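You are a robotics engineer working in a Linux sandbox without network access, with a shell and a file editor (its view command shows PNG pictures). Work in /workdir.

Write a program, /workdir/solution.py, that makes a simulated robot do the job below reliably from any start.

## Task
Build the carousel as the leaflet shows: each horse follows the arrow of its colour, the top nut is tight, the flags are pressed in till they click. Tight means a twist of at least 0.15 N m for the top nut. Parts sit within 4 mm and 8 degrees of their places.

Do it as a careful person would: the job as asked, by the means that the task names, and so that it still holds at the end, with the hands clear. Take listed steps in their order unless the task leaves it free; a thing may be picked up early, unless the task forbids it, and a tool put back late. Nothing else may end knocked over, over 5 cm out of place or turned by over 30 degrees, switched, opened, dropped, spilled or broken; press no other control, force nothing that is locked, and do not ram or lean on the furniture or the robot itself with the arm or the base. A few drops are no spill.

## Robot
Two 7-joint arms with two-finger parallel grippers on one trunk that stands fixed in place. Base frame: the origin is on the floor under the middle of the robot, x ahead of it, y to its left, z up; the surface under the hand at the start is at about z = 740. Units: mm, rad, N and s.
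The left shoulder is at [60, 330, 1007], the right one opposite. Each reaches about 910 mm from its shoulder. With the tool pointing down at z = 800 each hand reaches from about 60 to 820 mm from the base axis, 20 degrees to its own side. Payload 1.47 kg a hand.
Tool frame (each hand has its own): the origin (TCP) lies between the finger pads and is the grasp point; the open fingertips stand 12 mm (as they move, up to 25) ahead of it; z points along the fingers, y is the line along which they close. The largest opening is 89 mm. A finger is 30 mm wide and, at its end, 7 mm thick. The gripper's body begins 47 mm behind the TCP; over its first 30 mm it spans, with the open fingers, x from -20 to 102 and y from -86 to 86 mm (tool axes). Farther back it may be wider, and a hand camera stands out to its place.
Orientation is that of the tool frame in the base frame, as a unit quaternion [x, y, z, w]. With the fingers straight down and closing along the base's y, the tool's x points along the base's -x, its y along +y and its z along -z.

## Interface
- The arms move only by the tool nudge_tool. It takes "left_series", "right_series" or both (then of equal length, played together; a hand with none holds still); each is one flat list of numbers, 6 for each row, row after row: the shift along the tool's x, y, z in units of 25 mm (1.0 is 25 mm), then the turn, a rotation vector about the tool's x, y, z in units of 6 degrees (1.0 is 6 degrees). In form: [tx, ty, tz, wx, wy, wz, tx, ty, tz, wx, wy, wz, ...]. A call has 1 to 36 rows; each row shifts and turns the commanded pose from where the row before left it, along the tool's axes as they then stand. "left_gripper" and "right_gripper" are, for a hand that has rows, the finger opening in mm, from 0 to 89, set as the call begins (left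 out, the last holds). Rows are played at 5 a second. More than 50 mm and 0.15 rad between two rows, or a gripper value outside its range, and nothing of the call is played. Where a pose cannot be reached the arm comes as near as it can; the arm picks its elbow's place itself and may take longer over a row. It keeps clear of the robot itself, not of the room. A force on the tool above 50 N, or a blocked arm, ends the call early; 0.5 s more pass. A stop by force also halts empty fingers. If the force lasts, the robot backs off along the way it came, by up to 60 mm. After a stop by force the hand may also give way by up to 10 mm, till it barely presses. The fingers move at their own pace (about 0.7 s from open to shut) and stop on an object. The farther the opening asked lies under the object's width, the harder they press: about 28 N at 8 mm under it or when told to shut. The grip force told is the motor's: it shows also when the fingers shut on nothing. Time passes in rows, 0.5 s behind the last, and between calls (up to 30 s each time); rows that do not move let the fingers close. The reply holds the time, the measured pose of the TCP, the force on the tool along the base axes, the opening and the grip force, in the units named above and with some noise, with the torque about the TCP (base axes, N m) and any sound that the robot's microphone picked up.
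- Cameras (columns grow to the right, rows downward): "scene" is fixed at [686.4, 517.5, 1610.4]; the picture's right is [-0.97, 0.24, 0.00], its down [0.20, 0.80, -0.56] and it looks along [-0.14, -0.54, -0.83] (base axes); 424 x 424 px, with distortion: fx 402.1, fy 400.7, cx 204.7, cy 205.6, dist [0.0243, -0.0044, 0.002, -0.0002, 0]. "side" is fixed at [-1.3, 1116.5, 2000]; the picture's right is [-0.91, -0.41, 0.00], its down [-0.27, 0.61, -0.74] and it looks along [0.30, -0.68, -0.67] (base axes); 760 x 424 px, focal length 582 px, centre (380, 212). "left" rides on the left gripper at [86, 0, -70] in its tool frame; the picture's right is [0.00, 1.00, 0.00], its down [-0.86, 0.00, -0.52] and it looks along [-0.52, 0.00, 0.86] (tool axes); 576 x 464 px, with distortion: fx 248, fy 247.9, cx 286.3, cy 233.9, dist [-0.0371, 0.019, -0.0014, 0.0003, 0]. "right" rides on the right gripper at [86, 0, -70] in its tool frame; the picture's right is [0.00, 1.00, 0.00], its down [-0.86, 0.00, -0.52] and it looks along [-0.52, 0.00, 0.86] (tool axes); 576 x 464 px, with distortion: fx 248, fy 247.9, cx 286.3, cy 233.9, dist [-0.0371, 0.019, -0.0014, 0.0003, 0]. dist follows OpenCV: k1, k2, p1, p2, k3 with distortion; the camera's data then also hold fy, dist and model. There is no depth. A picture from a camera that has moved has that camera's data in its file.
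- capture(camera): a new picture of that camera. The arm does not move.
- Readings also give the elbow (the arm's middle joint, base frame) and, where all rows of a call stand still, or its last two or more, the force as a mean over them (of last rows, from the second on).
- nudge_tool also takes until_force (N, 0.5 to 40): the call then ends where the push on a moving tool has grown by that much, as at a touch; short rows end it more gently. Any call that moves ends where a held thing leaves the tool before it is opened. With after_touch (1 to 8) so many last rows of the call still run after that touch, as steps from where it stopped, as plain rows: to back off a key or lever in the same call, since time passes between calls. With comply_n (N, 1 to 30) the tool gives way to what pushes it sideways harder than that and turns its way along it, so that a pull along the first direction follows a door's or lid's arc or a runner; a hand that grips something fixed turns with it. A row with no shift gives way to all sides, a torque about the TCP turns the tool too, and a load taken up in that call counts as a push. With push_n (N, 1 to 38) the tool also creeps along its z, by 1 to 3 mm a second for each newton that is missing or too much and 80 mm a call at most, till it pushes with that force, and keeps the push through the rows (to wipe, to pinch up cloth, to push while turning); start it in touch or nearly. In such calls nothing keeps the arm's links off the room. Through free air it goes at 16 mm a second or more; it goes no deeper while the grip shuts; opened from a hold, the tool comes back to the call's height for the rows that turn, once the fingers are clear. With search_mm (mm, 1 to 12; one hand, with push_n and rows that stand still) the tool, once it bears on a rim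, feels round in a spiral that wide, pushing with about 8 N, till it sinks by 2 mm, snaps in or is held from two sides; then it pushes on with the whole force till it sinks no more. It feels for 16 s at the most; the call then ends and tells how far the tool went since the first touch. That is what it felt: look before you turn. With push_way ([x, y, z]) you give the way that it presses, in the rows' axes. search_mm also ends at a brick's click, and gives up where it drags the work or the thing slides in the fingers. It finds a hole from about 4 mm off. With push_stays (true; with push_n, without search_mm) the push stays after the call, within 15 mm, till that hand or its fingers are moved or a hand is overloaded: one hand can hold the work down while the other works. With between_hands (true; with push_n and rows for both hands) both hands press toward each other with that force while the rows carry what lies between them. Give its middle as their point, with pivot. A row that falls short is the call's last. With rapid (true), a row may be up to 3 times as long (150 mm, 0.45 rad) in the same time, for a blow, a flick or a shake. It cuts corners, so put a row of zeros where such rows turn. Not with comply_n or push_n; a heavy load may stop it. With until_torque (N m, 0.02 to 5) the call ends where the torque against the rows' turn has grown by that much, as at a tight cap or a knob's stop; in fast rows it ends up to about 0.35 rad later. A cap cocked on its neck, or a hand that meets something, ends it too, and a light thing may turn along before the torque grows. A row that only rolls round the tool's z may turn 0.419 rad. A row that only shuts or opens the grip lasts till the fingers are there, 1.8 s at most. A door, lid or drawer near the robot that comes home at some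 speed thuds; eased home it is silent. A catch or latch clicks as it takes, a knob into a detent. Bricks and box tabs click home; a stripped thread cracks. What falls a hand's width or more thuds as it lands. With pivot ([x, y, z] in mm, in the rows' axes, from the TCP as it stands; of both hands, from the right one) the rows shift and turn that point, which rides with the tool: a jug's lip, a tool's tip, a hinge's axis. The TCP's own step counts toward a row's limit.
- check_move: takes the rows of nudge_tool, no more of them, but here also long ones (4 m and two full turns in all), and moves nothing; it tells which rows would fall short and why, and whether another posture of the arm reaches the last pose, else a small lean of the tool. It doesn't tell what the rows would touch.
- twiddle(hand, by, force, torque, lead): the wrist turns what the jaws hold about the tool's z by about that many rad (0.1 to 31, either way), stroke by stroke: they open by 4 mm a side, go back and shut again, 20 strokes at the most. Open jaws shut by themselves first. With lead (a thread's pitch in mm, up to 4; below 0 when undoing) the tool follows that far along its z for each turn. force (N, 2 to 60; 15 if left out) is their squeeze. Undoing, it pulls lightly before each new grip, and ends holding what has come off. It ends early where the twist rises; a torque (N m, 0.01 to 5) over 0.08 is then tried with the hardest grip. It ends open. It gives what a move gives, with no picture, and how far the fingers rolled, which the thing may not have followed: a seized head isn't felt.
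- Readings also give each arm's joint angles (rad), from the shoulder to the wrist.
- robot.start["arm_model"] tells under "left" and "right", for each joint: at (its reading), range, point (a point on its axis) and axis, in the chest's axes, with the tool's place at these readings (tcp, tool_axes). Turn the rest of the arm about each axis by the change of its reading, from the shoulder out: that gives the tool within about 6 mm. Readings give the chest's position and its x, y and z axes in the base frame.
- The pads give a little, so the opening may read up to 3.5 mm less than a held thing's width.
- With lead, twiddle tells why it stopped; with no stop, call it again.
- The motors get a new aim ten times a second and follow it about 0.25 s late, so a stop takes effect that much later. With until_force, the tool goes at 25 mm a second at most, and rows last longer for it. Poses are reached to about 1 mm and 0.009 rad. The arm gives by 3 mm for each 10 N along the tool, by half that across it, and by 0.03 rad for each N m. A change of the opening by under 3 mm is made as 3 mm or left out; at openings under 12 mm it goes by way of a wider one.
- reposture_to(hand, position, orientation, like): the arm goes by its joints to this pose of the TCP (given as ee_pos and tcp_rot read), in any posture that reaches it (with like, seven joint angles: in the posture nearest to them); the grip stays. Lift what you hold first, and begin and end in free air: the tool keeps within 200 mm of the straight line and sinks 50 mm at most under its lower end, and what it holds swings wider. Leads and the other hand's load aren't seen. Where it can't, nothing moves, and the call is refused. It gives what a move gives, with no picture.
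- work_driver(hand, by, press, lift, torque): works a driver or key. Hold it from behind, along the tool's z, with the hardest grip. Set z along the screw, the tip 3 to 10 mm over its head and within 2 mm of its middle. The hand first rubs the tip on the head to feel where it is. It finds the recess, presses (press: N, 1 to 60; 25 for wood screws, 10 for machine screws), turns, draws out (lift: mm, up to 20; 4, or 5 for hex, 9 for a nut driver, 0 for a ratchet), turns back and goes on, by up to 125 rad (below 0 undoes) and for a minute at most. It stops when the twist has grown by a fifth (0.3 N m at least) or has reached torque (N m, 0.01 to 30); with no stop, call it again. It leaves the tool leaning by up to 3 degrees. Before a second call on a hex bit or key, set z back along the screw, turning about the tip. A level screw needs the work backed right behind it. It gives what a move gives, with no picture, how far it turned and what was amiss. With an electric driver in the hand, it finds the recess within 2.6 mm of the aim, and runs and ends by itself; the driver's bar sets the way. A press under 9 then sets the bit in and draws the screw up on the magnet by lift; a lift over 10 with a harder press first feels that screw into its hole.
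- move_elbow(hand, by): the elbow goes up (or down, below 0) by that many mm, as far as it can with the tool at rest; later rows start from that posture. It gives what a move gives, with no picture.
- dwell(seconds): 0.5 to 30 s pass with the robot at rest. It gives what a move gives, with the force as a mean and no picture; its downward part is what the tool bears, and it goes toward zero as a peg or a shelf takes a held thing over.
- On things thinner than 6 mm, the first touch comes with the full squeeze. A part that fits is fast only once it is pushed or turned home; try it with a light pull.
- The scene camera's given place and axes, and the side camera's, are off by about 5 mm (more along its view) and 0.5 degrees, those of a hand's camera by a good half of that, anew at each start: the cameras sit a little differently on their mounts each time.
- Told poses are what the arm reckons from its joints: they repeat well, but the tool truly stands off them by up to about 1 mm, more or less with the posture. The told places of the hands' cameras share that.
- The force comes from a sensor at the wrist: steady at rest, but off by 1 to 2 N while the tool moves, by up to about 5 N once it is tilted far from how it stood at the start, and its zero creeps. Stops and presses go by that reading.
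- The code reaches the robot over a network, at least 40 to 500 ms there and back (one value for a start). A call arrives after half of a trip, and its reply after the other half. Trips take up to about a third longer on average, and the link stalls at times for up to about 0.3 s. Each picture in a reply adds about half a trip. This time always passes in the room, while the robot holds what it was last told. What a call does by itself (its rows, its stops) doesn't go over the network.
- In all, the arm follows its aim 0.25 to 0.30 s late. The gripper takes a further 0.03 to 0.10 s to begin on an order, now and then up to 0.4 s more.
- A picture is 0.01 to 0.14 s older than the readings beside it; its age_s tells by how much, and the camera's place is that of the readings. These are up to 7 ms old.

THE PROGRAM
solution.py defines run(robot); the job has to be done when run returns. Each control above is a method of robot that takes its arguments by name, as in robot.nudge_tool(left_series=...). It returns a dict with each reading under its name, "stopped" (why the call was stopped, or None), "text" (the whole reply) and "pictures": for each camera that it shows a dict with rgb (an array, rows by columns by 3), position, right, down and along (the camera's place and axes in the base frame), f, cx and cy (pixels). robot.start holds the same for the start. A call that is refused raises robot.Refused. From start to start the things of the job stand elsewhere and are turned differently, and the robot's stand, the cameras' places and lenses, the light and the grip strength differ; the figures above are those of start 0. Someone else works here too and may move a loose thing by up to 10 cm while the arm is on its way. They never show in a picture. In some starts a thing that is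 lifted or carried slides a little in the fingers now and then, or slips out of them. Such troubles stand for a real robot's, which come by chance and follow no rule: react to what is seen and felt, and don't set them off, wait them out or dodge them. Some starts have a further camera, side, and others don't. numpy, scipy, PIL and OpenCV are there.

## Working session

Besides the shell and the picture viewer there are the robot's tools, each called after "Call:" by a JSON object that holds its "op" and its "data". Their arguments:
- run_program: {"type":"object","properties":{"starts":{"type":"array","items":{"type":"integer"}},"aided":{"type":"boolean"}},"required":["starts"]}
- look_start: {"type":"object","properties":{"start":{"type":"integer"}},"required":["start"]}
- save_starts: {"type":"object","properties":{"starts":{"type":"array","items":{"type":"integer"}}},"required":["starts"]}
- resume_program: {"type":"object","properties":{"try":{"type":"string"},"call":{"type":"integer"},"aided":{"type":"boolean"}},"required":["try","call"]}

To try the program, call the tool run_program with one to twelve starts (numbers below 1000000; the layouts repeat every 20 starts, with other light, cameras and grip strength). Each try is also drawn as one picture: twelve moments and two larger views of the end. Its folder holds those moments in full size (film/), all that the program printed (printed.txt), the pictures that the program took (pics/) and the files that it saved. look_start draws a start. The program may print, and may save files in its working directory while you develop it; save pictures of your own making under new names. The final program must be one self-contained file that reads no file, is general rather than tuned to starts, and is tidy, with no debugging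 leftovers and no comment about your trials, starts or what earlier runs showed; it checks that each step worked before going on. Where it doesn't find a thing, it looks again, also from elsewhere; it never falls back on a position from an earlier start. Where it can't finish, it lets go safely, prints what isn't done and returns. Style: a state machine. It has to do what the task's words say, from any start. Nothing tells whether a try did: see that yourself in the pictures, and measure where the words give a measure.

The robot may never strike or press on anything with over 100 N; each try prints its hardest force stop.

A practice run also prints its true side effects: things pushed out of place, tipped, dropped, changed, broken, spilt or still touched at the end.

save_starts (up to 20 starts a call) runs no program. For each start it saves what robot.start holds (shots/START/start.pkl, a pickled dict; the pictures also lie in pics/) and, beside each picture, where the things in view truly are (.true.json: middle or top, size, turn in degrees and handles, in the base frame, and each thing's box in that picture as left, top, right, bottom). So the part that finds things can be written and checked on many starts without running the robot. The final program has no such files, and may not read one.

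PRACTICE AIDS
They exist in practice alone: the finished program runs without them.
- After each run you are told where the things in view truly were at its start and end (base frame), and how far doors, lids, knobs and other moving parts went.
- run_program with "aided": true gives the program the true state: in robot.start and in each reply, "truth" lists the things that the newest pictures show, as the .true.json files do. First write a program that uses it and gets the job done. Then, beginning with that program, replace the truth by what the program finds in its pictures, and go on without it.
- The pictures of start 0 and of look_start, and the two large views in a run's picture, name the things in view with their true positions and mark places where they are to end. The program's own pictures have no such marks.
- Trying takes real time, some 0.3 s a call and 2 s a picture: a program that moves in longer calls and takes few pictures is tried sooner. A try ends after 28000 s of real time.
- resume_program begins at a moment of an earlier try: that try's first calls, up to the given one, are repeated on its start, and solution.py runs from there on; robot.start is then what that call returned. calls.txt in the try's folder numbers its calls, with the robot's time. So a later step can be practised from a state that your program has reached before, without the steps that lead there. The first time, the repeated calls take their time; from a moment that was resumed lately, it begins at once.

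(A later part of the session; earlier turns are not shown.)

Call:
{"op": "run_program", "data": {"starts": [0,1,2,3,4,5], "aided": true}}

```text
start 0: the program ran to its end; ended at 769 s after 309 calls; force stops 0; side effects: none; picture: runs/015_start0/film.png
truly, at the start (base frame, mm): striped column middle [578.0, -305.0, 793.0], turned -90.0 degrees; pink horse middle [483.0, 335.0, 800.0], turned -90.0 degrees; white horse middle [568.0, 255.0, 800.0], turned -90.0 degrees; teal horse middle [483.0, 255.0, 800.0], turned -90.0 degrees; pink horse middle [483.0, 175.0, 800.0], turned -90.0 degrees; white horse middle [568.0, 335.0, 800.0], turned -90.0 degrees; teal horse middle [568.0, 175.0, 800.0], turned -90.0 degrees; canopy disc middle [663.0, -185.0, 772.0], turned -90.0 degrees; striped roof middle [503.0, -165.0, 770.0], turned -90.0 degrees; top nut middle [488.0, -290.0, 766.0], turned 90.0 degrees; flag peg middle [658.0, 343.0, 774.0], turned -90.0 degrees; flag peg middle [658.0, 301.0, 774.0], turned -90.0 degrees; flag peg middle [658.0, 259.0, 774.0], turned -90.0 degrees; flag peg middle [658.0, 217.0, 774.0], turned -90.0 degrees; flag peg middle [658.0, 175.0, 774.0], turned -90.0 degrees; flag peg middle [658.0, 133.0, 774.0], turned -90.0 degrees
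truly, at the end (base frame, mm): striped column middle [604.0, 24.0, 812.0], turned -85.0 degrees; pink horse middle [568.0, 20.0, 812.0], turned -86.0 degrees; white horse middle [582.0, -25.0, 804.0], turned -26.0 degrees; teal horse middle [575.0, 67.0, 804.0], turned -146.0 degrees; pink horse middle [658.0, 27.0, 804.0], turned 94.0 degrees; white horse middle [628.0, 71.0, 804.0], turned 154.0 degrees; teal horse middle [635.0, -21.0, 804.0], turned 34.0 degrees; canopy disc middle [663.0, -185.0, 772.0], turned -90.0 degrees; striped roof middle [503.0, -165.0, 770.0], turned -90.0 degrees; top nut middle [488.0, -290.0, 766.0], turned 90.0 degrees; flag peg middle [658.0, 343.0, 774.0], turned -90.0 degrees; flag peg middle [658.0, 301.0, 774.0], turned -90.0 degrees; flag peg middle [658.0, 259.0, 774.0], turned -90.0 degrees; flag peg middle [658.0, 217.0, 774.0], turned -90.0 degrees; flag peg middle [658.0, 175.0, 774.0], turned -90.0 degrees; flag peg middle [658.0, 133.0, 774.0], turned -90.0 degrees
Stopped: the pink horse does not go in
Not done: pink horse, canopy disc, roof, top nut, flag, flag, flag, flag, flag, flag
calls 309 real 1666 sim 769.2

start 1: the program ran to its end; ended at 616 s after 338 calls; force stops 0; side effects: none; picture: runs/015_start1/film.png
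truly, at the start (base frame, mm): striped column middle [578.0, -305.0, 793.0], turned -90.0 degrees; pink horse middle [483.0, 335.0, 800.0], turned -90.0 degrees; white horse middle [568.0, 255.0, 800.0], turned -90.0 degrees; teal horse middle [483.0, 255.0, 800.0], turned -90.0 degrees; pink horse middle [483.0, 175.0, 800.0], turned -90.0 degrees; white horse middle [568.0, 335.0, 800.0], turned -90.0 degrees; teal horse middle [568.0, 175.0, 800.0], turned -90.0 degrees; canopy disc middle [663.0, -185.0, 772.0], turned -90.0 degrees; striped roof middle [503.0, -165.0, 770.0], turned -90.0 degrees; top nut middle [488.0, -290.0, 766.0], turned 90.0 degrees; flag peg middle [658.0, 343.0, 774.0], turned -90.0 degrees; flag peg middle [658.0, 301.0, 774.0], turned -90.0 degrees; flag peg middle [658.0, 259.0, 774.0], turned -90.0 degrees; flag peg middle [658.0, 217.0, 774.0], turned -90.0 degrees; flag peg middle [658.0, 175.0, 774.0], turned -90.0 degrees; flag peg middle [658.0, 133.0, 774.0], turned -90.0 degrees
truly, at the end (base frame, mm): striped column middle [596.0, 13.0, 812.0], turned -95.0 degrees; pink horse middle [543.0, 19.0, 804.0], turned -96.0 degrees; white horse middle [565.0, -30.0, 804.0], turned -36.0 degrees; teal horse middle [575.0, 62.0, 804.0], turned -157.0 degrees; pink horse middle [649.0, 8.0, 804.0], turned 84.0 degrees; white horse middle [628.0, 56.0, 804.0], turned 144.0 degrees; teal horse middle [618.0, -35.0, 804.0], turned 24.0 degrees; canopy disc middle [597.0, 14.0, 867.0], turned -97.0 degrees; striped roof middle [597.0, 13.0, 885.0], turned -95.0 degrees; top nut middle [596.0, 13.0, 923.0], turned 88.0 degrees; flag peg middle [658.0, 343.0, 774.0], turned -90.0 degrees; flag peg middle [658.0, 301.0, 774.0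], turned -90.0 degrees; flag peg middle [658.0, 259.0, 774.0], turned -90.0 degrees; flag peg middle [658.0, 217.0, 774.0], turned -90.0 degrees; flag peg middle [658.0, 175.0, 774.0], turned -90.0 degrees; flag peg middle [559.0, -31.0, 879.0], turned 84.0 degrees
Stopped: the flag does not sit in its place
Not done: flag, flag, flag, flag, flag, flag
calls 338 real 1415 sim 615.8

start 2: the program ran to its end; ended at 868 s after 436 calls; force stops 0; side effects: none; picture: runs/015_start2/film.png
truly, at the start (base frame, mm): striped column middle [578.0, -305.0, 793.0], turned -90.0 degrees; pink horse middle [483.0, 335.0, 800.0], turned -90.0 degrees; white horse middle [568.0, 255.0, 800.0], turned -90.0 degrees; teal horse middle [483.0, 255.0, 800.0], turned -90.0 degrees; pink horse middle [483.0, 175.0, 800.0], turned -90.0 degrees; white horse middle [568.0, 335.0, 800.0], turned -90.0 degrees; teal horse middle [568.0, 175.0, 800.0], turned -90.0 degrees; canopy disc middle [663.0, -185.0, 772.0], turned -90.0 degrees; striped roof middle [503.0, -165.0, 770.0], turned -90.0 degrees; top nut middle [488.0, -290.0, 766.0], turned 90.0 degrees; flag peg middle [658.0, 343.0, 774.0], turned -90.0 degrees; flag peg middle [658.0, 301.0, 774.0], turned -90.0 degrees; flag peg middle [658.0, 259.0, 774.0], turned -90.0 degrees; flag peg middle [658.0, 217.0, 774.0], turned -90.0 degrees; flag peg middle [658.0, 175.0, 774.0], turned -90.0 degrees; flag peg middle [658.0, 133.0, 774.0], turned -90.0 degrees
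truly, at the end (base frame, mm): striped column middle [601.0, 4.0, 812.0], turned -90.0 degrees; pink horse middle [547.0, 7.0, 804.0], turned -92.0 degrees; white horse middle [572.0, -40.0, 804.0], turned -32.0 degrees; teal horse middle [576.0, 52.0, 804.0], turned -152.0 degrees; pink horse middle [653.0, 3.0, 804.0], turned 88.0 degrees; white horse middle [629.0, 50.0, 804.0], turned 148.0 degrees; teal horse middle [625.0, -42.0, 804.0], turned 28.0 degrees; canopy disc middle [601.0, 5.0, 867.0], turned -93.0 degrees; striped roof middle [601.0, 5.0, 885.0], turned -93.0 degrees; top nut middle [600.0, 5.0, 923.0], turned 141.0 degrees; flag peg middle [658.0, 343.0, 774.0], turned -90.0 degrees; flag peg middle [658.0, 301.0, 774.0], turned -90.0 degrees; flag peg middle [658.0, 259.0, 774.0], turned -90.0 degrees; flag peg middle [643.0, -27.0, 869.0], turned 14.0 degrees; flag peg middle [566.0, -56.0, 879.0], turned -96.0 degrees; flag peg middle [658.0, 133.0, 774.0], turned -90.0 degrees
Stopped: the flag does not go in
Not done: flag, flag, flag, flag, flag
calls 436 real 2112 sim 867.5

start 3: the program ran to its end; ended at 1014 s after 576 calls; force stops 0; side effects: none; picture: runs/015_start3/film.png
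truly, at the start (base frame, mm): striped column middle [578.0, -305.0, 793.0], turned -90.0 degrees; pink horse middle [483.0, 335.0, 800.0], turned -90.0 degrees; white horse middle [568.0, 255.0, 800.0], turned -90.0 degrees; teal horse middle [483.0, 255.0, 800.0], turned -90.0 degrees; pink horse middle [483.0, 175.0, 800.0], turned -90.0 degrees; white horse middle [568.0, 335.0, 800.0], turned -90.0 degrees; teal horse middle [568.0, 175.0, 800.0], turned -90.0 degrees; canopy disc middle [663.0, -185.0, 772.0], turned -90.0 degrees; striped roof middle [503.0, -165.0, 770.0], turned -90.0 degrees; top nut middle [488.0, -290.0, 766.0], turned 90.0 degrees; flag peg middle [658.0, 343.0, 774.0], turned -90.0 degrees; flag peg middle [658.0, 301.0, 774.0], turned -90.0 degrees; flag peg middle [658.0, 259.0, 774.0], turned -90.0 degrees; flag peg middle [658.0, 217.0, 774.0], turned -90.0 degrees; flag peg middle [658.0, 175.0, 774.0], turned -90.0 degrees; flag peg middle [658.0, 133.0, 774.0], turned -90.0 degrees
truly, at the end (base frame, mm): striped column middle [588.0, 16.0, 812.0], turned -100.0 degrees; pink horse middle [536.0, 27.0, 804.0], turned -102.0 degrees; white horse middle [553.0, -23.0, 804.0], turned -42.0 degrees; teal horse middle [572.0, 67.0, 804.0], turned -163.0 degrees; pink horse middle [640.0, 5.0, 804.0], turned 78.0 degrees; white horse middle [624.0, 55.0, 804.0], turned 138.0 degrees; teal horse middle [605.0, -35.0, 804.0], turned 18.0 degrees; canopy disc middle [589.0, 16.0, 867.0], turned -104.0 degrees; striped roof middle [589.0, 16.0, 885.0], turned -104.0 degrees; top nut middle [588.0, 16.0, 923.0], turned 96.0 degrees; flag peg middle [649.0, -6.0, 879.0], turned -108.0 degrees; flag peg middle [606.0, -52.0, 879.0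], turned -100.0 degrees; flag peg middle [525.0, 24.0, 879.0], turned -109.0 degrees; flag peg middle [570.0, 70.0, 879.0], turned -100.0 degrees; flag peg middle [632.0, 55.0, 879.0], turned -99.0 degrees; flag peg middle [543.0, -37.0, 879.0], turned -108.0 degrees
The carousel is built.
calls 576 real 2098 sim 1014.0

start 4: the program ran to its end; ended at 416 s after 161 calls; force stops 0; side effects: none; picture: runs/015_start4/film.png
truly, at the start (base frame, mm): striped column middle [578.0, -305.0, 793.0], turned -90.0 degrees; pink horse middle [483.0, 335.0, 800.0], turned -90.0 degrees; white horse middle [568.0, 255.0, 800.0], turned -90.0 degrees; teal horse middle [483.0, 255.0, 800.0], turned -90.0 degrees; pink horse middle [483.0, 175.0, 800.0], turned -90.0 degrees; white horse middle [568.0, 335.0, 800.0], turned -90.0 degrees; teal horse middle [568.0, 175.0, 800.0], turned -90.0 degrees; canopy disc middle [663.0, -185.0, 772.0], turned -90.0 degrees; striped roof middle [503.0, -165.0, 770.0], turned -90.0 degrees; top nut middle [488.0, -290.0, 766.0], turned 90.0 degrees; flag peg middle [658.0, 343.0, 774.0], turned -90.0 degrees; flag peg middle [658.0, 301.0, 774.0], turned -90.0 degrees; flag peg middle [658.0, 259.0, 774.0], turned -90.0 degrees; flag peg middle [658.0, 217.0, 774.0], turned -90.0 degrees; flag peg middle [658.0, 175.0, 774.0], turned -90.0 degrees; flag peg middle [658.0, 133.0, 774.0], turned -90.0 degrees
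truly, at the end (base frame, mm): striped column middle [570.0, 14.0, 812.0], turned -60.0 degrees; pink horse middle [483.0, 335.0, 800.0], turned -90.0 degrees; white horse middle [546.0, -32.0, 804.0], turned -29.0 degrees; teal horse middle [483.0, 255.0, 800.0], turned -90.0 degrees; pink horse middle [640.0, 23.0, 772.0], turned 96.0 degrees; white horse middle [568.0, 335.0, 800.0], turned -90.0 degrees; teal horse middle [599.0, -31.0, 804.0], turned 31.0 degrees; canopy disc middle [663.0, -185.0, 772.0], turned -90.0 degrees; striped roof middle [503.0, -165.0, 770.0], turned -90.0 degrees; top nut middle [488.0, -290.0, 766.0], turned 90.0 degrees; flag peg middle [658.0, 343.0, 774.0], turned -90.0 degrees; flag peg middle [658.0, 301.0, 774.0], turned -90.0 degrees; flag peg middle [658.0, 259.0, 774.0], turned -90.0 degrees; flag peg middle [658.0, 217.0, 774.0], turned -90.0 degrees; flag peg middle [658.0, 175.0, 774.0], turned -90.0 degrees; flag peg middle [658.0, 133.0, 774.0], turned -90.0 degrees
Stopped: the pink horse does not sit in its place
Not done: pink horse, white horse, teal horse, pink horse, canopy disc, roof, top nut, flag, flag, flag, flag, flag, flag
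calls 161 real 721 sim 416.1

start 5: the program ran to its end; ended at 1047 s after 519 calls; force stops 0; side effects: none; picture: runs/015_start5/film.png
truly, at the start (base frame, mm): striped column middle [578.0, -305.0, 793.0], turned -90.0 degrees; pink horse middle [483.0, 335.0, 800.0], turned -90.0 degrees; white horse middle [568.0, 255.0, 800.0], turned -90.0 degrees; teal horse middle [483.0, 255.0, 800.0], turned -90.0 degrees; pink horse middle [483.0, 175.0, 800.0], turned -90.0 degrees; white horse middle [568.0, 335.0, 800.0], turned -90.0 degrees; teal horse middle [568.0, 175.0, 800.0], turned -90.0 degrees; canopy disc middle [663.0, -185.0, 772.0], turned -90.0 degrees; striped roof middle [503.0, -165.0, 770.0], turned -90.0 degrees; top nut middle [488.0, -290.0, 766.0], turned 90.0 degrees; flag peg middle [658.0, 343.0, 774.0], turned -90.0 degrees; flag peg middle [658.0, 301.0, 774.0], turned -90.0 degrees; flag peg middle [658.0, 259.0, 774.0], turned -90.0 degrees; flag peg middle [658.0, 217.0, 774.0], turned -90.0 degrees; flag peg middle [658.0, 175.0, 774.0], turned -90.0 degrees; flag peg middle [658.0, 133.0, 774.0], turned -90.0 degrees
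truly, at the end (base frame, mm): striped column middle [603.0, 18.0, 812.0], turned -88.0 degrees; pink horse middle [550.0, 20.0, 804.0], turned -91.0 degrees; white horse middle [575.0, -27.0, 804.0], turned -31.0 degrees; teal horse middle [577.0, 65.0, 804.0], turned -151.0 degrees; pink horse middle [655.0, 17.0, 804.0], turned 89.0 degrees; white horse middle [631.0, 63.0, 804.0], turned 149.0 degrees; teal horse middle [628.0, -28.0, 804.0], turned 29.0 degrees; canopy disc middle [603.0, 19.0, 867.0], turned -91.0 degrees; striped roof middle [603.0, 19.0, 885.0], turned -89.0 degrees; top nut middle [603.0, 18.0, 923.0], turned -78.0 degrees; flag peg middle [572.0, 68.0, 879.0], turned -94.0 degrees; flag peg middle [540.0, 13.0, 879.0], turned -85.0 degrees; flag peg middle [636.0, 81.0, 879.0], turned 90.0 degrees; flag peg middle [666.0, 25.0, 879.0], turned 94.0 degrees; flag peg middle [634.0, -44.0, 879.0], turned -86.0 degrees; flag peg middle [569.0, -29.0, 879.0], turned 94.0 degrees
Stopped: the flag does not sit in its place
Not done: flag
calls 519 real 2209 sim 1046.7
```

```bash
cd /workdir && ls && ls src dev runs && wc -l src/*.py && cat src/a_vision.py
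```

```text
dev
pics
runs
shots
show.py
solution.py
src
start0
v
dev:
cal1.py
cal12.pkl
cal_r0.npy
col1.py
e1.py
e10.py
e11.py
e2.py
e3.py
e4.py
e5.py
e6.py
e7.py
e8.py
e9.py
geo.py
ik_t.py
lib0.py
lib1.py
m1.py
m2.py
m3.py
mk.py
ov.py
st12.py
t1.py
t2.py
t3.py
t4.py
t5.py
t6.py
t7.py
t8.py
tail.py
tile.py
vt.py

runs:
002_start0
003_start0
004_start0
005_start12
006_start12
007_start12
008_start12
009_start12
010_start12
011_start12
012_start12
013_start0
013_start1
014_start0
014_start1
015_start0
015_start1
015_start2
015_start3
015_start4
015_start5

src:
a_vision.py
b_arm.py
c_job.py
  547 src/a_vision.py
  200 src/b_arm.py
  432 src/c_job.py
 1179 total
"""Builds the toy carousel: column, six horses, canopy disc, roof, top nut, six flags.

Lengths are in mm, angles in degrees, forces in N. A pose is a 4 x 4 matrix in the base frame.
"""
from enum import Enum

import cv2
import numpy as np
from scipy.optimize import least_squares
from scipy.spatial.transform import Rotation

TABLE = 740.0
UP = np.array([0.0, 0.0, 1.0])


# ---------------------------------------------------------------- geometry

def frame(origin=(0, 0, 0), yaw=0.0):
    pose = np.eye(4)
    pose[:3, :3] = Rotation.from_euler("z", yaw, degrees=True).as_matrix()
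    pose[:3, 3] = origin
    return pose


def turned(vector):
    """A pure turn, given as a rotation vector in degrees."""
    pose = np.eye(4)
    pose[:3, :3] = Rotation.from_rotvec(np.radians(vector)).as_matrix()
    return pose


def shifted(pose, shift, turn=(0, 0, 0)):
    """The pose shifted, and turned about its own origin, along the base axes."""
    moved = turned(turn) @ pose
    moved[:3, 3] = pose[:3, 3] + shift
    return moved


def apply(pose, points):
    return np.asarray(points, float) @ pose[:3, :3].T + pose[:3, 3]


def yaw_of(pose):
    return bearing(pose[:3, 0])


def lean_of(pose):
    return float(np.degrees(np.arccos(np.clip(abs(pose[2, 2]), 0, 1))))


def wrap(angle, period=360.0):
    return (angle + period / 2) % period - period / 2


def bearing(vector):
    return float(np.degrees(np.arctan2(vector[1], vector[0])))


def apart(a, b):
    """The level distance between two poses or points."""
    a, b = (np.asarray(c)[:2, 3] if np.ndim(c) == 2 else np.asarray(c)[:2] for c in (a, b))
    return float(np.linalg.norm(a - b))


def polar(radius, angle, z=0.0):
    radius, angle, z = np.broadcast_arrays(radius, np.radians(angle), z)
    return np.stack([radius * np.cos(angle), radius * np.sin(angle), z], -1).astype(float)


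def line(a, b, count):
    return np.linspace(np.asarray(a, float), np.asarray(b, float), count)


def ramp(value, low, high):
    return np.clip((value - low) / (high - low), 0, 1)


# ---------------------------------------------------------------- pictures

WOOD = np.array([0.24, -0.39])
PAINTS = ("pink", "white", "teal")


def chroma(rgb):
    """log(red / green) and log(blue / green): the colour without its brightness."""
    logs = np.log(cv2.GaussianBlur(rgb, (0, 0), 0.7) + 4)
    return logs[..., [0, 2]] - logs[..., [1]]


class View:
    """A picture with its camera, corrected by the camera's true seat on its mount."""

    def __init__(self, picture, mount, cast):
        self.rgb = picture["rgb"].astype(np.float32)
        self.linear = (self.rgb / 255) ** 2.2
        self.focal = np.array([picture["f"], picture.get("fy", picture["f"])])
        self.middle = np.array([picture["cx"], picture["cy"]])
        self.dist = np.array(picture.get("dist", np.zeros(5)), float)
        self.told = np.eye(4)
        self.told[:3] = np.stack([picture[k] for k in ("right", "down", "along", "position")], 1)
        self.remount(mount)
        self.maps = self._colour_maps(cast)

    def remount(self, mount):
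        self.camera = self.told @ frame(mount[:3]) @ turned(mount[3:])
        self.eye = self.camera[:3, 3]

    def _colour_maps(self, cast):
        u, v = np.moveaxis(chroma(self.rgb) - cast.astype(np.float32), 2, 0)
        light = cv2.GaussianBlur(self.rgb.max(2), (0, 0), 0.7)
        light /= np.percentile(light, 90)
        lit = ramp(light, 0.12, 0.22)
        rough = cv2.medianBlur(self.rgb.astype(np.uint8), 21).astype(np.float32)
        contrast = np.linalg.norm(self.rgb - rough, axis=2) / (np.linalg.norm(rough, axis=2) + 20)
        maps = {
            "teal": ramp(u, -0.30, -0.52) * ramp(light, 0.06, 0.12),
            "mat": ramp(u, 0.0, -0.12) * ramp(u, -0.50, -0.36) * lit,
            "white": ramp(v, -0.38, -0.24) * ramp(u, -0.14, -0.04) * ramp(u, 0.36, 0.24)
            * ramp(light, 0.28, 0.42),
            "pink": ramp(v, -0.22, -0.08) * ramp(u, 0.25, 0.38) * ramp(u, 0.88, 0.72) * lit,
            "red": ramp(u, 0.45, 0.75) * ramp(v, 0.02, -0.08) * ramp(v, -0.7, -0.5) * lit,
            "wood": ramp(v, -0.26, -0.34) * ramp(v, -0.78, -0.62) * ramp(u, 0.0, 0.1)
            * ramp(u, 0.55, 0.42) * lit,
            "gold": ramp(v + 0.6 * (u - 0.25), -0.56, -0.74) * ramp(u, -0.05, 0.1) * lit,
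            "yellow": ramp(v, -0.7, -1.05) * lit,
            "dark": ramp(light, 0.36, 0.2) * ramp(np.hypot(u, v), 0.5, 0.35),
            "hole": ramp(light, 0.5, 0.3),
            "spot": ramp(contrast, 0.05, 0.25) * ramp(rough[..., 1] / (rough[..., 0] + 4), 1.2, 1.5),
        }
        maps["stripe"] = np.maximum(maps["red"], maps["white"])
        maps["paint"] = np.max([maps[colour] for colour in PAINTS], axis=0)
        return {name: image.astype(np.float32) for name, image in maps.items()}

    def project(self, points):
        local = (np.asarray(points, float) - self.eye) @ self.camera[:3, :3]
        depth = np.maximum(local[..., 2], 1e-3)
        x, y = np.clip(local[..., 0] / depth, -3, 3), np.clip(local[..., 1] / depth, -3, 3)
        k1, k2, p1, p2, k3 = self.dist
        r2 = x * x + y * y
        gain = 1 + r2 * (k1 + r2 * (k2 + r2 * k3))
        bent = np.stack([x * gain + 2 * p1 * x * y + p2 * (r2 + 2 * x * x),
                         y * gain + 2 * p2 * x * y + p1 * (r2 + 2 * y * y)], -1)
        return bent * self.focal + self.middle

    @staticmethod
    def sample(image, pixels):
        listed = pixels.reshape(-1, 2).astype(np.float32)
        padded = np.pad(listed, ((0, 1024 - len(listed) % 1024), (0, 0))).reshape(-1, 1024, 2)
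        values = cv2.remap(image, padded, None, cv2.INTER_LINEAR)
        values = values.reshape(-1, *image.shape[2:])[:len(listed)]
        return values.reshape(*pixels.shape[:-1], *image.shape[2:])

    def faces(self, points):
        """Which points lie in the part of the picture that the fingers leave free."""
        pixels = self.project(points)
        return np.all((pixels > 12) & (pixels < self.middle * [2, 1] + [-12, 28]), axis=-1)

    def shows(self, colour, points):
        """How much each point is seen in that colour, from 0 to 1."""
        return self.sample(self.maps[colour], self.project(points))

    def cast_at(self, points):
        """How far the colour of the wood at these points lies from its neutral value."""
        return np.median(self.sample(chroma(self.rgb), self.project(points)), axis=0) - WOOD

    def edges(self, curve, colour, reach):
        """Finds, next to each point of a curve, a step that has that colour on its left only.

        Gives the points that have one, the step's pixel, its normal and its strength."""
        pixels = self.project(curve)
        along = np.gradient(pixels, axis=0)
        along /= np.linalg.norm(along, axis=1, keepdims=True) + 1e-9
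        left = along[:, ::-1] * [1, -1]
        offsets = np.arange(-reach - 2, reach + 2.01, 0.5)
        across = pixels[:, None] + offsets[:, None] * left[:, None]
        profile, tint, dark = (sum(self.sample(image, across + s * along[:, None]) for s in (-0.8, 0, 0.8)) / 3
                               for image in (self.linear, self.maps[colour], self.maps["dark"]))
        step = profile[:, 4:] - profile[:, :-4] + profile[:, 3:-1] - profile[:, 1:-3]
        slope = np.linalg.norm(step, axis=2) / 2
        before, top, after = slope[:, 1:-3], slope[:, 2:-2], slope[:, 3:-1]
        strength = top / (np.linalg.norm(profile[:, 4:-4], axis=2) + 0.02)
        good = (top >= before) & (top >= after) & (strength > 0.06) & (tint[:, 8:] - tint[:, :-8] > 0.2)
        if colour != "hole":
            good &= np.maximum(dark[:, 8:], dark[:, :-8]) < 0.5
        offsets = offsets[4:-4] + 0.25 * (after - before) / np.maximum(2 * top - before - after, 1e-6)
        best = np.arange(len(pixels)), np.argmax(good * top * np.exp(-0.5 * (offsets / reach) ** 2), axis=1)
        found = pixels + offsets[best][:, None] * left
        good = good[best] & np.all((found > 4) & (found < np.array(self.rgb.shape[1::-1]) - 5), axis=1)
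        return curve[good], found[good], left[good], np.minimum(strength[best][good] / 0.3, 1)


# ---------------------------------------------------------------- the kit

def lathe(profile, count, rings=4):
    """Points and outward normals of a turned surface; the profile runs from below upward."""
    points, normals = [], []
    angles = (np.arange(count) + 0.5) * 360 / count
    for (r0, z0), (r1, z1) in zip(profile, profile[1:]):
        for share in (np.arange(rings) + 0.5) / rings:
            points.append(polar(r0 + (r1 - r0) * share, angles, z0 + (z1 - z0) * share))
            normals.append(polar(z1 - z0, angles, r0 - r1) / np.hypot(z1 - z0, r0 - r1))
    return np.concatenate(points), np.concatenate(normals)


def flat(points):
    points = np.asarray(points, float).reshape(-1, 3)
    return points, np.tile(UP, (len(points), 1))


def filled(corners, pitch):
    """Grid points inside a polygon."""
    corners = np.array(corners, np.float32)
    axes = [np.arange(low + pitch / 2, high, pitch) for low, high in zip(corners.min(0), corners.max(0))]
    return np.array([(a, b) for a in axes[0] for b in axes[1]
                     if cv2.pointPolygonTest(corners, (float(a), float(b)), False) > 0])


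def plate(corners, half_width):
    """Points throughout an upright plate with that outline in x and z."""
    layers = np.linspace(0.3 - half_width, half_width - 0.3, int(1.5 * half_width) + 1)
    return np.array([(x, y, z) for x, z in filled(corners, 1.0) for y in layers])


def striped(points, normals, red_at):
    red = np.cos(6 * (np.arctan2(points[:, 1], points[:, 0]) - np.radians(red_at))) > 0
    return [("red", points[red], normals[red]), ("white", points[~red], normals[~red])]


def arc(radius, z, middle, half, pitch=1.5):
    count = max(4, int(np.radians(2 * half) * radius / pitch))
    return polar(radius, middle + np.linspace(-half, half, count), z)


def drum(eye, radius, low, high, colour, pitch=1.5):
    """The near lower rim and the two sides of an upright cylinder, as seen from the eye."""
    toward = bearing(eye)
    half = np.degrees(np.arccos(min(radius / max(np.hypot(*eye[:2]), 1e-6), 0.95)))
    count = max(3, int((high - low) / pitch / 2))
    sides = [(colour, polar(radius, toward + s * half, np.linspace(low + 1.5, high - 1.5, count)[::s]))
             for s in (-1, 1)]
    return [(colour, arc(radius, low, toward, half, pitch))] + sides


class Part:
    """A part's shape about its axis, with the origin at its lower end.

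    cloud: (colour, points, normals) of its surface; core: the same, whichever way it is turned;
    outline(eye): (colour, curve) of the edges that an eye there sees, the colour on the curve's left."""
    period = 360.0
    rest = 0.0
    least = 0.6
    slender = False

    def outline(self, eye):
        raise NotImplementedError


class Base(Part):
    """The origin is the middle of the platform; x points at one of the six sockets."""
    name, period, least = "base", 60.0, 0.35
    HEIGHT, RADIUS, RING, ROD, SOCKET = 19.0, 75.0, 53.0, 151.0, 15.0
    height = 0.0

    def __init__(self):
        rim = [("red", *lathe([(75, -15), (75, 0), (72, 0)], 36, 1))]
        inside = np.concatenate([polar(53, np.arange(30, 360, 60)), arc(39, 0, 0, 170, 20), arc(67, 0, 0, 170, 20)])
        paint = [(x, y, 0) for x in (-7.5, -5, 5, 7.5) for y in (-9, -5, 0, 5, 9)]
        self.core = rim + [("wood", *flat(arc(67, 0, 0, 170, 25))), ("paint", *flat(arc(53, 0, 0, 175, 13)))]
        self.cloud = rim + [("wood", *flat(inside)),
                            ("paint", *flat([apply(self.socket(60 * k), paint) for k in range(6)]))]

    def socket(self, angle):
        return frame(polar(self.RING, angle), angle)

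    def outline(self, eye):
        curves = [("wood", arc(71.8, 0, 0, 179, 4))]
        for angle in range(0, 360, 60):
            socket = self.socket(angle)
            curves += [("hole", apply(socket @ frame(yaw=side), line((3.2, -1.2, 0), (3.2, 1.2, 0), 3)))
                       for side in (0, 90, 180, 270)]
            curves += [("paint", apply(socket, line((9 * s, -6 * s, 0), (9 * s, 6 * s, 0), 5))) for s in (-1, 1)]
        return curves

    def arrow(self, views, pose, angle):
        """The colour of the arrow at a socket, and 1 if it points anticlockwise, else -1."""
        def seen(colour, points):
            points = apply(pose @ self.socket(angle), points)
            return np.median([view.shows(colour, points).mean() for view in views])

        colour = max(PAINTS, key=lambda paint: seen(paint, arc(7, 0, 0, 160, 3)))
        return colour, max((1, -1), key=lambda way: seen(colour, line((0, 14 * way, 0), (0, 16 * way, 0), 3)))


class Column(Part):
    name, period = "column", 60.0
    height, width, radius, hold = 88.0, 34.0, 17.0, 100.0

    def __init__(self):
        surface = lathe([(17, 0), (17, 88), (6, 88)], 48, 6)
        self.cloud = striped(*surface, 15)
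        self.core = [(colour, *lathe([(17, 0), (17, 88), (6, 88)], 11, 2)) for colour in ("red", "white")]

    def outline(self, eye):
        toward = bearing(eye)
        seams = [("red" if angle % 60 else "white", polar(17, angle, np.linspace(5, 83, 12)))
                 for angle in range(0, 360, 30) if abs(wrap(angle - toward)) < 50]
        return drum(eye, 17, 0, 88, "stripe") + seams + [("stripe", arc(17, 88, toward + 180, 90))]


class Disc(Part):
    name, period, rest = "canopy disc", 60.0, 12.0
    height, width, radius, hold = 23.0, 26.0, 76.0, 34.5
    THICK, RING = 8.0, 64.0

    def __init__(self):
        rim = [("teal", *flat(arc(72, 8, 0, 178, 6)))]
        self.core = [("teal", *flat(arc(r, 8, 0, 165, 30))) for r in (57, 69)]
        self.cloud = rim + [("spot", *flat(polar(self.RING, np.arange(0, 360, 60), 8)))]

    def hole(self, angle):
        return [("teal", polar(self.RING, angle, 8) + arc(2.65, 0, 0, 168, 1)[::-1])]

    def outline(self, eye):
        toward = bearing(eye)
        curves = [("teal", arc(13, 8, toward, 70)[::-1]), ("teal", arc(13, 23, toward + 180, 70)[::-1])]
        return curves + [curve for angle in range(0, 360, 60) for curve in self.hole(angle)]


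class Roof(Part):
    name, period = "roof", 60.0
    height, width, radius, hold = 42.0, 28.0, 50.0, 54.5

    def __init__(self):
        hub = [("gold", *lathe([(14, 28), (14, 42), (6, 42)], 12, 2))]
        self.cloud = striped(*lathe([(50, 1), (14, 28)], 48, 5), 45) + hub
        self.core = [(colour, *lathe([(50, 1), (20, 24)], 11, 2)) for colour in ("red", "white")] + hub

    def outline(self, eye):
        toward = bearing(eye)
        seams = [("white" if angle % 60 else "red", line(polar(46, angle, 4), polar(18, angle, 25), 8))
                 for angle in range(0, 360, 30) if abs(wrap(angle - toward)) < 100]
        return seams + [("stripe", arc(50, 0.5, toward, 110, 2)), ("gold", arc(14, 28, toward, 70))]


class Nut(Part):
    name, period = "top nut", 0.0
    height, width, radius, hold = 34.0, 25.0, 12.5, 28.0

    def __init__(self):
        profile = [(12.5, 0), (12.5, 15), (5, 20), (7.5, 26), (5, 32), (0, 34)]
        self.cloud = [("gold", *lathe(profile[:2], 24, 5)), ("gold", *lathe(profile[1:], 16, 2))]
        self.core = [("gold", *lathe(profile, 6, 1))]

    def outline(self, eye):
        middle = np.array([0, 0, 26.3])
        ray = (eye - middle) / np.linalg.norm(eye - middle)
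        across = polar(1, bearing(eye) + 90)
        x, y, _ = arc(7.5, 0, 90, 80, 1).T
        ball = middle + x[:, None] * across + y[:, None] * np.cross(ray, across)
        return drum(eye, 12.5, 0, 15, "gold", 1) + [("gold", ball)]


class Horse(Part):
    """x is the way that the horse looks."""
    least = 0.4
    height, width, radius, hold, slender = 102.0, 6.0, 24.0, 107.0, True
    BODY = [(-22.5, 41), (-21, 51), (-6, 53), (-6, 45), (5.5, 45), (5.5, 53.5), (11, 68.5), (17, 64.5),
            (23, 58), (21, 55), (15, 57), (14.5, 46.5), (19.5, 41), (19, 33), (17, 33), (16, 39),
            (12, 37), (8.5, 28.5), (7, 30.5), (7, 40), (-6, 40), (-6.5, 34), (-10, 27.5), (-12, 30),
            (-13, 33.5), (-18, 29), (-19.5, 31.5), (-14, 40.5), (-15.5, 48.5), (-19, 48.5), (-20.5, 41)]

    def __init__(self, colour):
        self.colour, self.name = colour, colour + " horse"
        saddle = [(-5.5, 45), (5.5, 45), (5.5, 53.5), (-5.5, 53.5)]
        pole = [plate([(-3, low), (3, low), (3, high), (-3, high)], 3) for low, high in ((17, 41), (52, 102))]
        self.cloud = [(colour, *flat(plate(self.BODY, 4))),
                      ("gold", *flat(np.concatenate(pole + [plate(saddle, 4.5)])))]
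        self.core = [("gold", *flat(line((0, 0, 54), (0, 0, 99), 8))), (colour, *flat(arc(12, 48, 0, 165, 6)))]

    def outline(self, eye):
        near = np.sign(eye[1])

        def edge(colour, y, start, end, count):
            return colour, line((start[0], y * near, start[1]), (end[0], y * near, end[1]), count)[::int(-near)]

        rear, front = (-3 if eye[0] * way > 3 else 3 for way in (-1, 1))
        return [edge("gold", 3, (-1.5, 0), (1.5, 0), 7), edge("gold", 4.5, (-3, 45), (3, 45), 5),
                edge("gold", rear, (-3, 28), (-3, 3), 11), edge("gold", front, (3, 3), (3, 28), 11),
                edge(self.colour, -4, (-8, 52.7), (-19, 51.3), 6), edge(self.colour, -4, (22, 59), (17.5, 64), 4)]


class Flag(Part):
    """x is the way that the pennant points."""
    name, rest, least = "flag", 3.0, 0.35
    height, width, radius, hold, slender = 45.0, 4.0, 20.0, 46.0, True
    PEG, COLLAR = 8.0, 20.0
    PENNANT = [(2, 32), (20, 38.5), (2, 45)]

    def __init__(self):
        stem = [lathe([(5.8, 8), (5.8, 20), (2, 20)], 36, 10)[0], lathe([(1.8, 20), (1.8, 45)], 10, 25)[0]]
        self.cloud = [("yellow", *flat(np.concatenate(stem + [plate(self.PENNANT, 0.6)])))]
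        self.core = [("yellow", *flat(line((0, 0, 10), (0, 0, 42), 9)))]

    def outline(self, eye):
        return drum(eye, 6, 8, 20, "gold", 0.8)


BASE, COLUMN, DISC, ROOF, NUT, FLAG = Base(), Column(), Disc(), Roof(), Nut(), Flag()
HORSES = {colour: Horse(colour) for colour in PAINTS}


# ---------------------------------------------------------------- finding parts

def in_sight(view, cloud, pose, slender):
    """The colours and points of a cloud that the view can see, with the area that each stands for."""
    groups = [(colour, apply(pose, points), normals @ pose[:3, :3].T) for colour, points, normals in cloud]
    if slender:
        points = np.concatenate([group[1] for group in groups])
        ranges = np.linalg.norm(points - view.eye, axis=1)
        order = np.argsort(ranges)
        cells = np.floor(view.project(points[order]) * ranges.mean() / view.focal / 1.5) @ [1, 10000]
        nearest = np.zeros(len(points), bool)
        nearest[order[np.unique(cells, return_index=True)[1]]] = True
        masks = np.split(nearest, np.cumsum([len(group[1]) for group in groups])[:-1])
        return [(colour, points[mask], np.ones(mask.sum())) for (colour, points, _), mask in zip(groups, masks)]
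    seen = []
    for colour, points, normals in groups:
        rays = view.eye - points
        facing = np.sum(normals * rays, 1) / np.linalg.norm(rays, axis=1)
        seen.append((colour, points[facing > 0], facing[facing > 0]))
    return seen


def likeness(view, seen, shifts):
    """For each shift: how well the picture shows the points' colours (0 to 1), and the area explained."""
    sums = np.array([view.shows(colour, points + shifts[:, None]) @ areas for colour, points, areas in seen])
    totals = np.array([areas.sum() + 1e-6 for _, _, areas in seen])[:, None]
    return np.exp(np.mean(np.log(sums / totals + 0.05), axis=0)) / 1.05, np.sum(sums - 0.4 * totals, axis=0)


def score(view, part, pose):
    return float(likeness(view, in_sight(view, part.cloud, pose, part.slender), np.zeros((1, 3)))[0][0])


def grid(reach, count):
    steps = np.linspace(-reach, reach, count)
    return np.array([(x, y, 0) for x in steps for y in steps])


def climb(views, part, pose, reach, swing):
    """The likeliest pose within that reach and swing of a pose, after its score in the first view."""
    swing = min(swing, part.period / 2)
    while True:
        shifts = grid(reach, 7)
        count = 2 * int(max(2, swing / min(15, 1 + part.period / 15))) + 1
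        turns = np.linspace(-swing, swing, count if swing else 1)
        scores = np.zeros((len(turns), len(shifts)))
        for view in views:
            for row, turn in zip(scores, turns):
                seen = in_sight(view, part.cloud, shifted(pose, 0, turn * UP), part.slender)
                row += likeness(view, seen, shifts)[int(part.slender)]
        scores -= 1e-3 * np.linalg.norm(shifts, axis=1) / reach
        turn, shift = np.unravel_index(np.argmax(scores), scores.shape)
        pose = shifted(pose, shifts[shift], turns[turn] * UP)
        if reach < 1:
            return score(views[0], part, pose), pose
        reach, swing = reach * 0.45, min(swing * 0.5, 3 * swing / count)


def search(view, part, spots, least):
    """The poses among the spots at which an upright part scores at least that, best first."""
    scores = []
    for chunk in np.array_split(spots, len(spots) // 150 + 1):
        middle = chunk.mean(0)
        scores.append(likeness(view, in_sight(view, part.core, frame(middle), False), chunk - middle)[0])
    scores, found = np.concatenate(scores), []
    for _ in range(12):
        if scores.max() < 0.25:
            break
        spot = spots[np.argmax(scores)]
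        scores[np.linalg.norm(spots - spot, axis=1) < 22] = 0
        found.append(climb([view], part, frame(spot), 6, 180))
    kept = []
    for value, pose in sorted(found, key=lambda item: -item[0]):
        if value >= least and all(apart(pose, other) > 25 for _, other in kept):
            kept.append((value, pose))
    return kept


def matches(view, outline, pose, reach):
    """Pairs the points of an outline with the edges that the picture shows next to them."""
    inverse = np.linalg.inv(pose)
    curves = outline(apply(inverse, view.eye))
    found = [view.edges(apply(pose, curve), colour, reach) for colour, curve in curves]
    points, pixels, normals, weights = (np.concatenate(column) for column in zip(*found))
    return apply(inverse, points), pixels, normals, weights


def misfit(view, pose, points, pixels, normals, weights):
    return np.sum((view.project(apply(pose, points)) - pixels) * normals, axis=1) * weights


def fit(view, outline, pose, doubt, prior=None, pivot=None):
    """Fits a pose to the picture's edges. doubt is how far it may lie from the prior: three shifts
    of the pivot and three turns about it. Gives the pose and the count of edges that agree."""
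    prior = pose if prior is None else prior
    pivot = frame(prior[:3, 3] if pivot is None else pivot)
    local = np.linalg.inv(pivot) @ prior
    doubt = np.maximum(np.array(doubt, float), 1e-3)
    start = np.linalg.inv(pivot) @ pose @ np.linalg.inv(local)
    change = np.r_[start[:3, 3], Rotation.from_matrix(start[:3, :3]).as_rotvec(degrees=True)]

    def changed(values):
        return pivot @ frame(values[:3]) @ turned(values[3:]) @ local

    agreeing = 0
    for reach in (3.0, 2.0, 1.5):
        pairs = matches(view, outline, pose, reach)
        if len(pairs[0]) < 6:
            return pose, 0
        for _ in range(5):
            errors = misfit(view, pose, *pairs)
            slopes = np.stack([misfit(view, changed(trial), *pairs) - errors
                               for trial in change + 0.01 * np.eye(6)], 1) / 0.01
            trust = 4 / (1 + (errors / (0.25 * reach)) ** 2)
            normal = slopes.T @ (trust[:, None] * slopes) + np.diag(doubt ** -2)
            change = change - np.linalg.solve(normal, slopes.T @ (trust * errors) + change / doubt ** 2)
            pose = changed(change)
        agreeing = int(np.sum(np.abs(misfit(view, pose, *pairs)) < 0.6 * pairs[3]))
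    return pose, agreeing


def calibrate(views, poses):
    """From several views of the base: the camera's seat, the base's pose and the error in pixels."""
    pairs = [matches(view, BASE.outline, pose, 1.5) for view, pose in zip(views, poses)]

    def errors(values):
        for view in views:
            view.remount(values[:6])
        pose = frame(values[6:9], values[9])
        edges = [misfit(view, pose, *pair) for view, pair in zip(views, pairs)]
        return np.concatenate(edges + [values[:3] / 10, values[3:6]])

    guess = np.r_[np.zeros(6), np.mean([pose[:3, 3] for pose in poses], 0), yaw_of(poses[0])]
    guess = least_squares(errors, guess).x
    result = least_squares(errors, guess, loss="cauchy", f_scale=0.3)
    return result.x[:6], frame(result.x[6:9], result.x[9]), float(np.median(np.abs(errors(result.x))))
```

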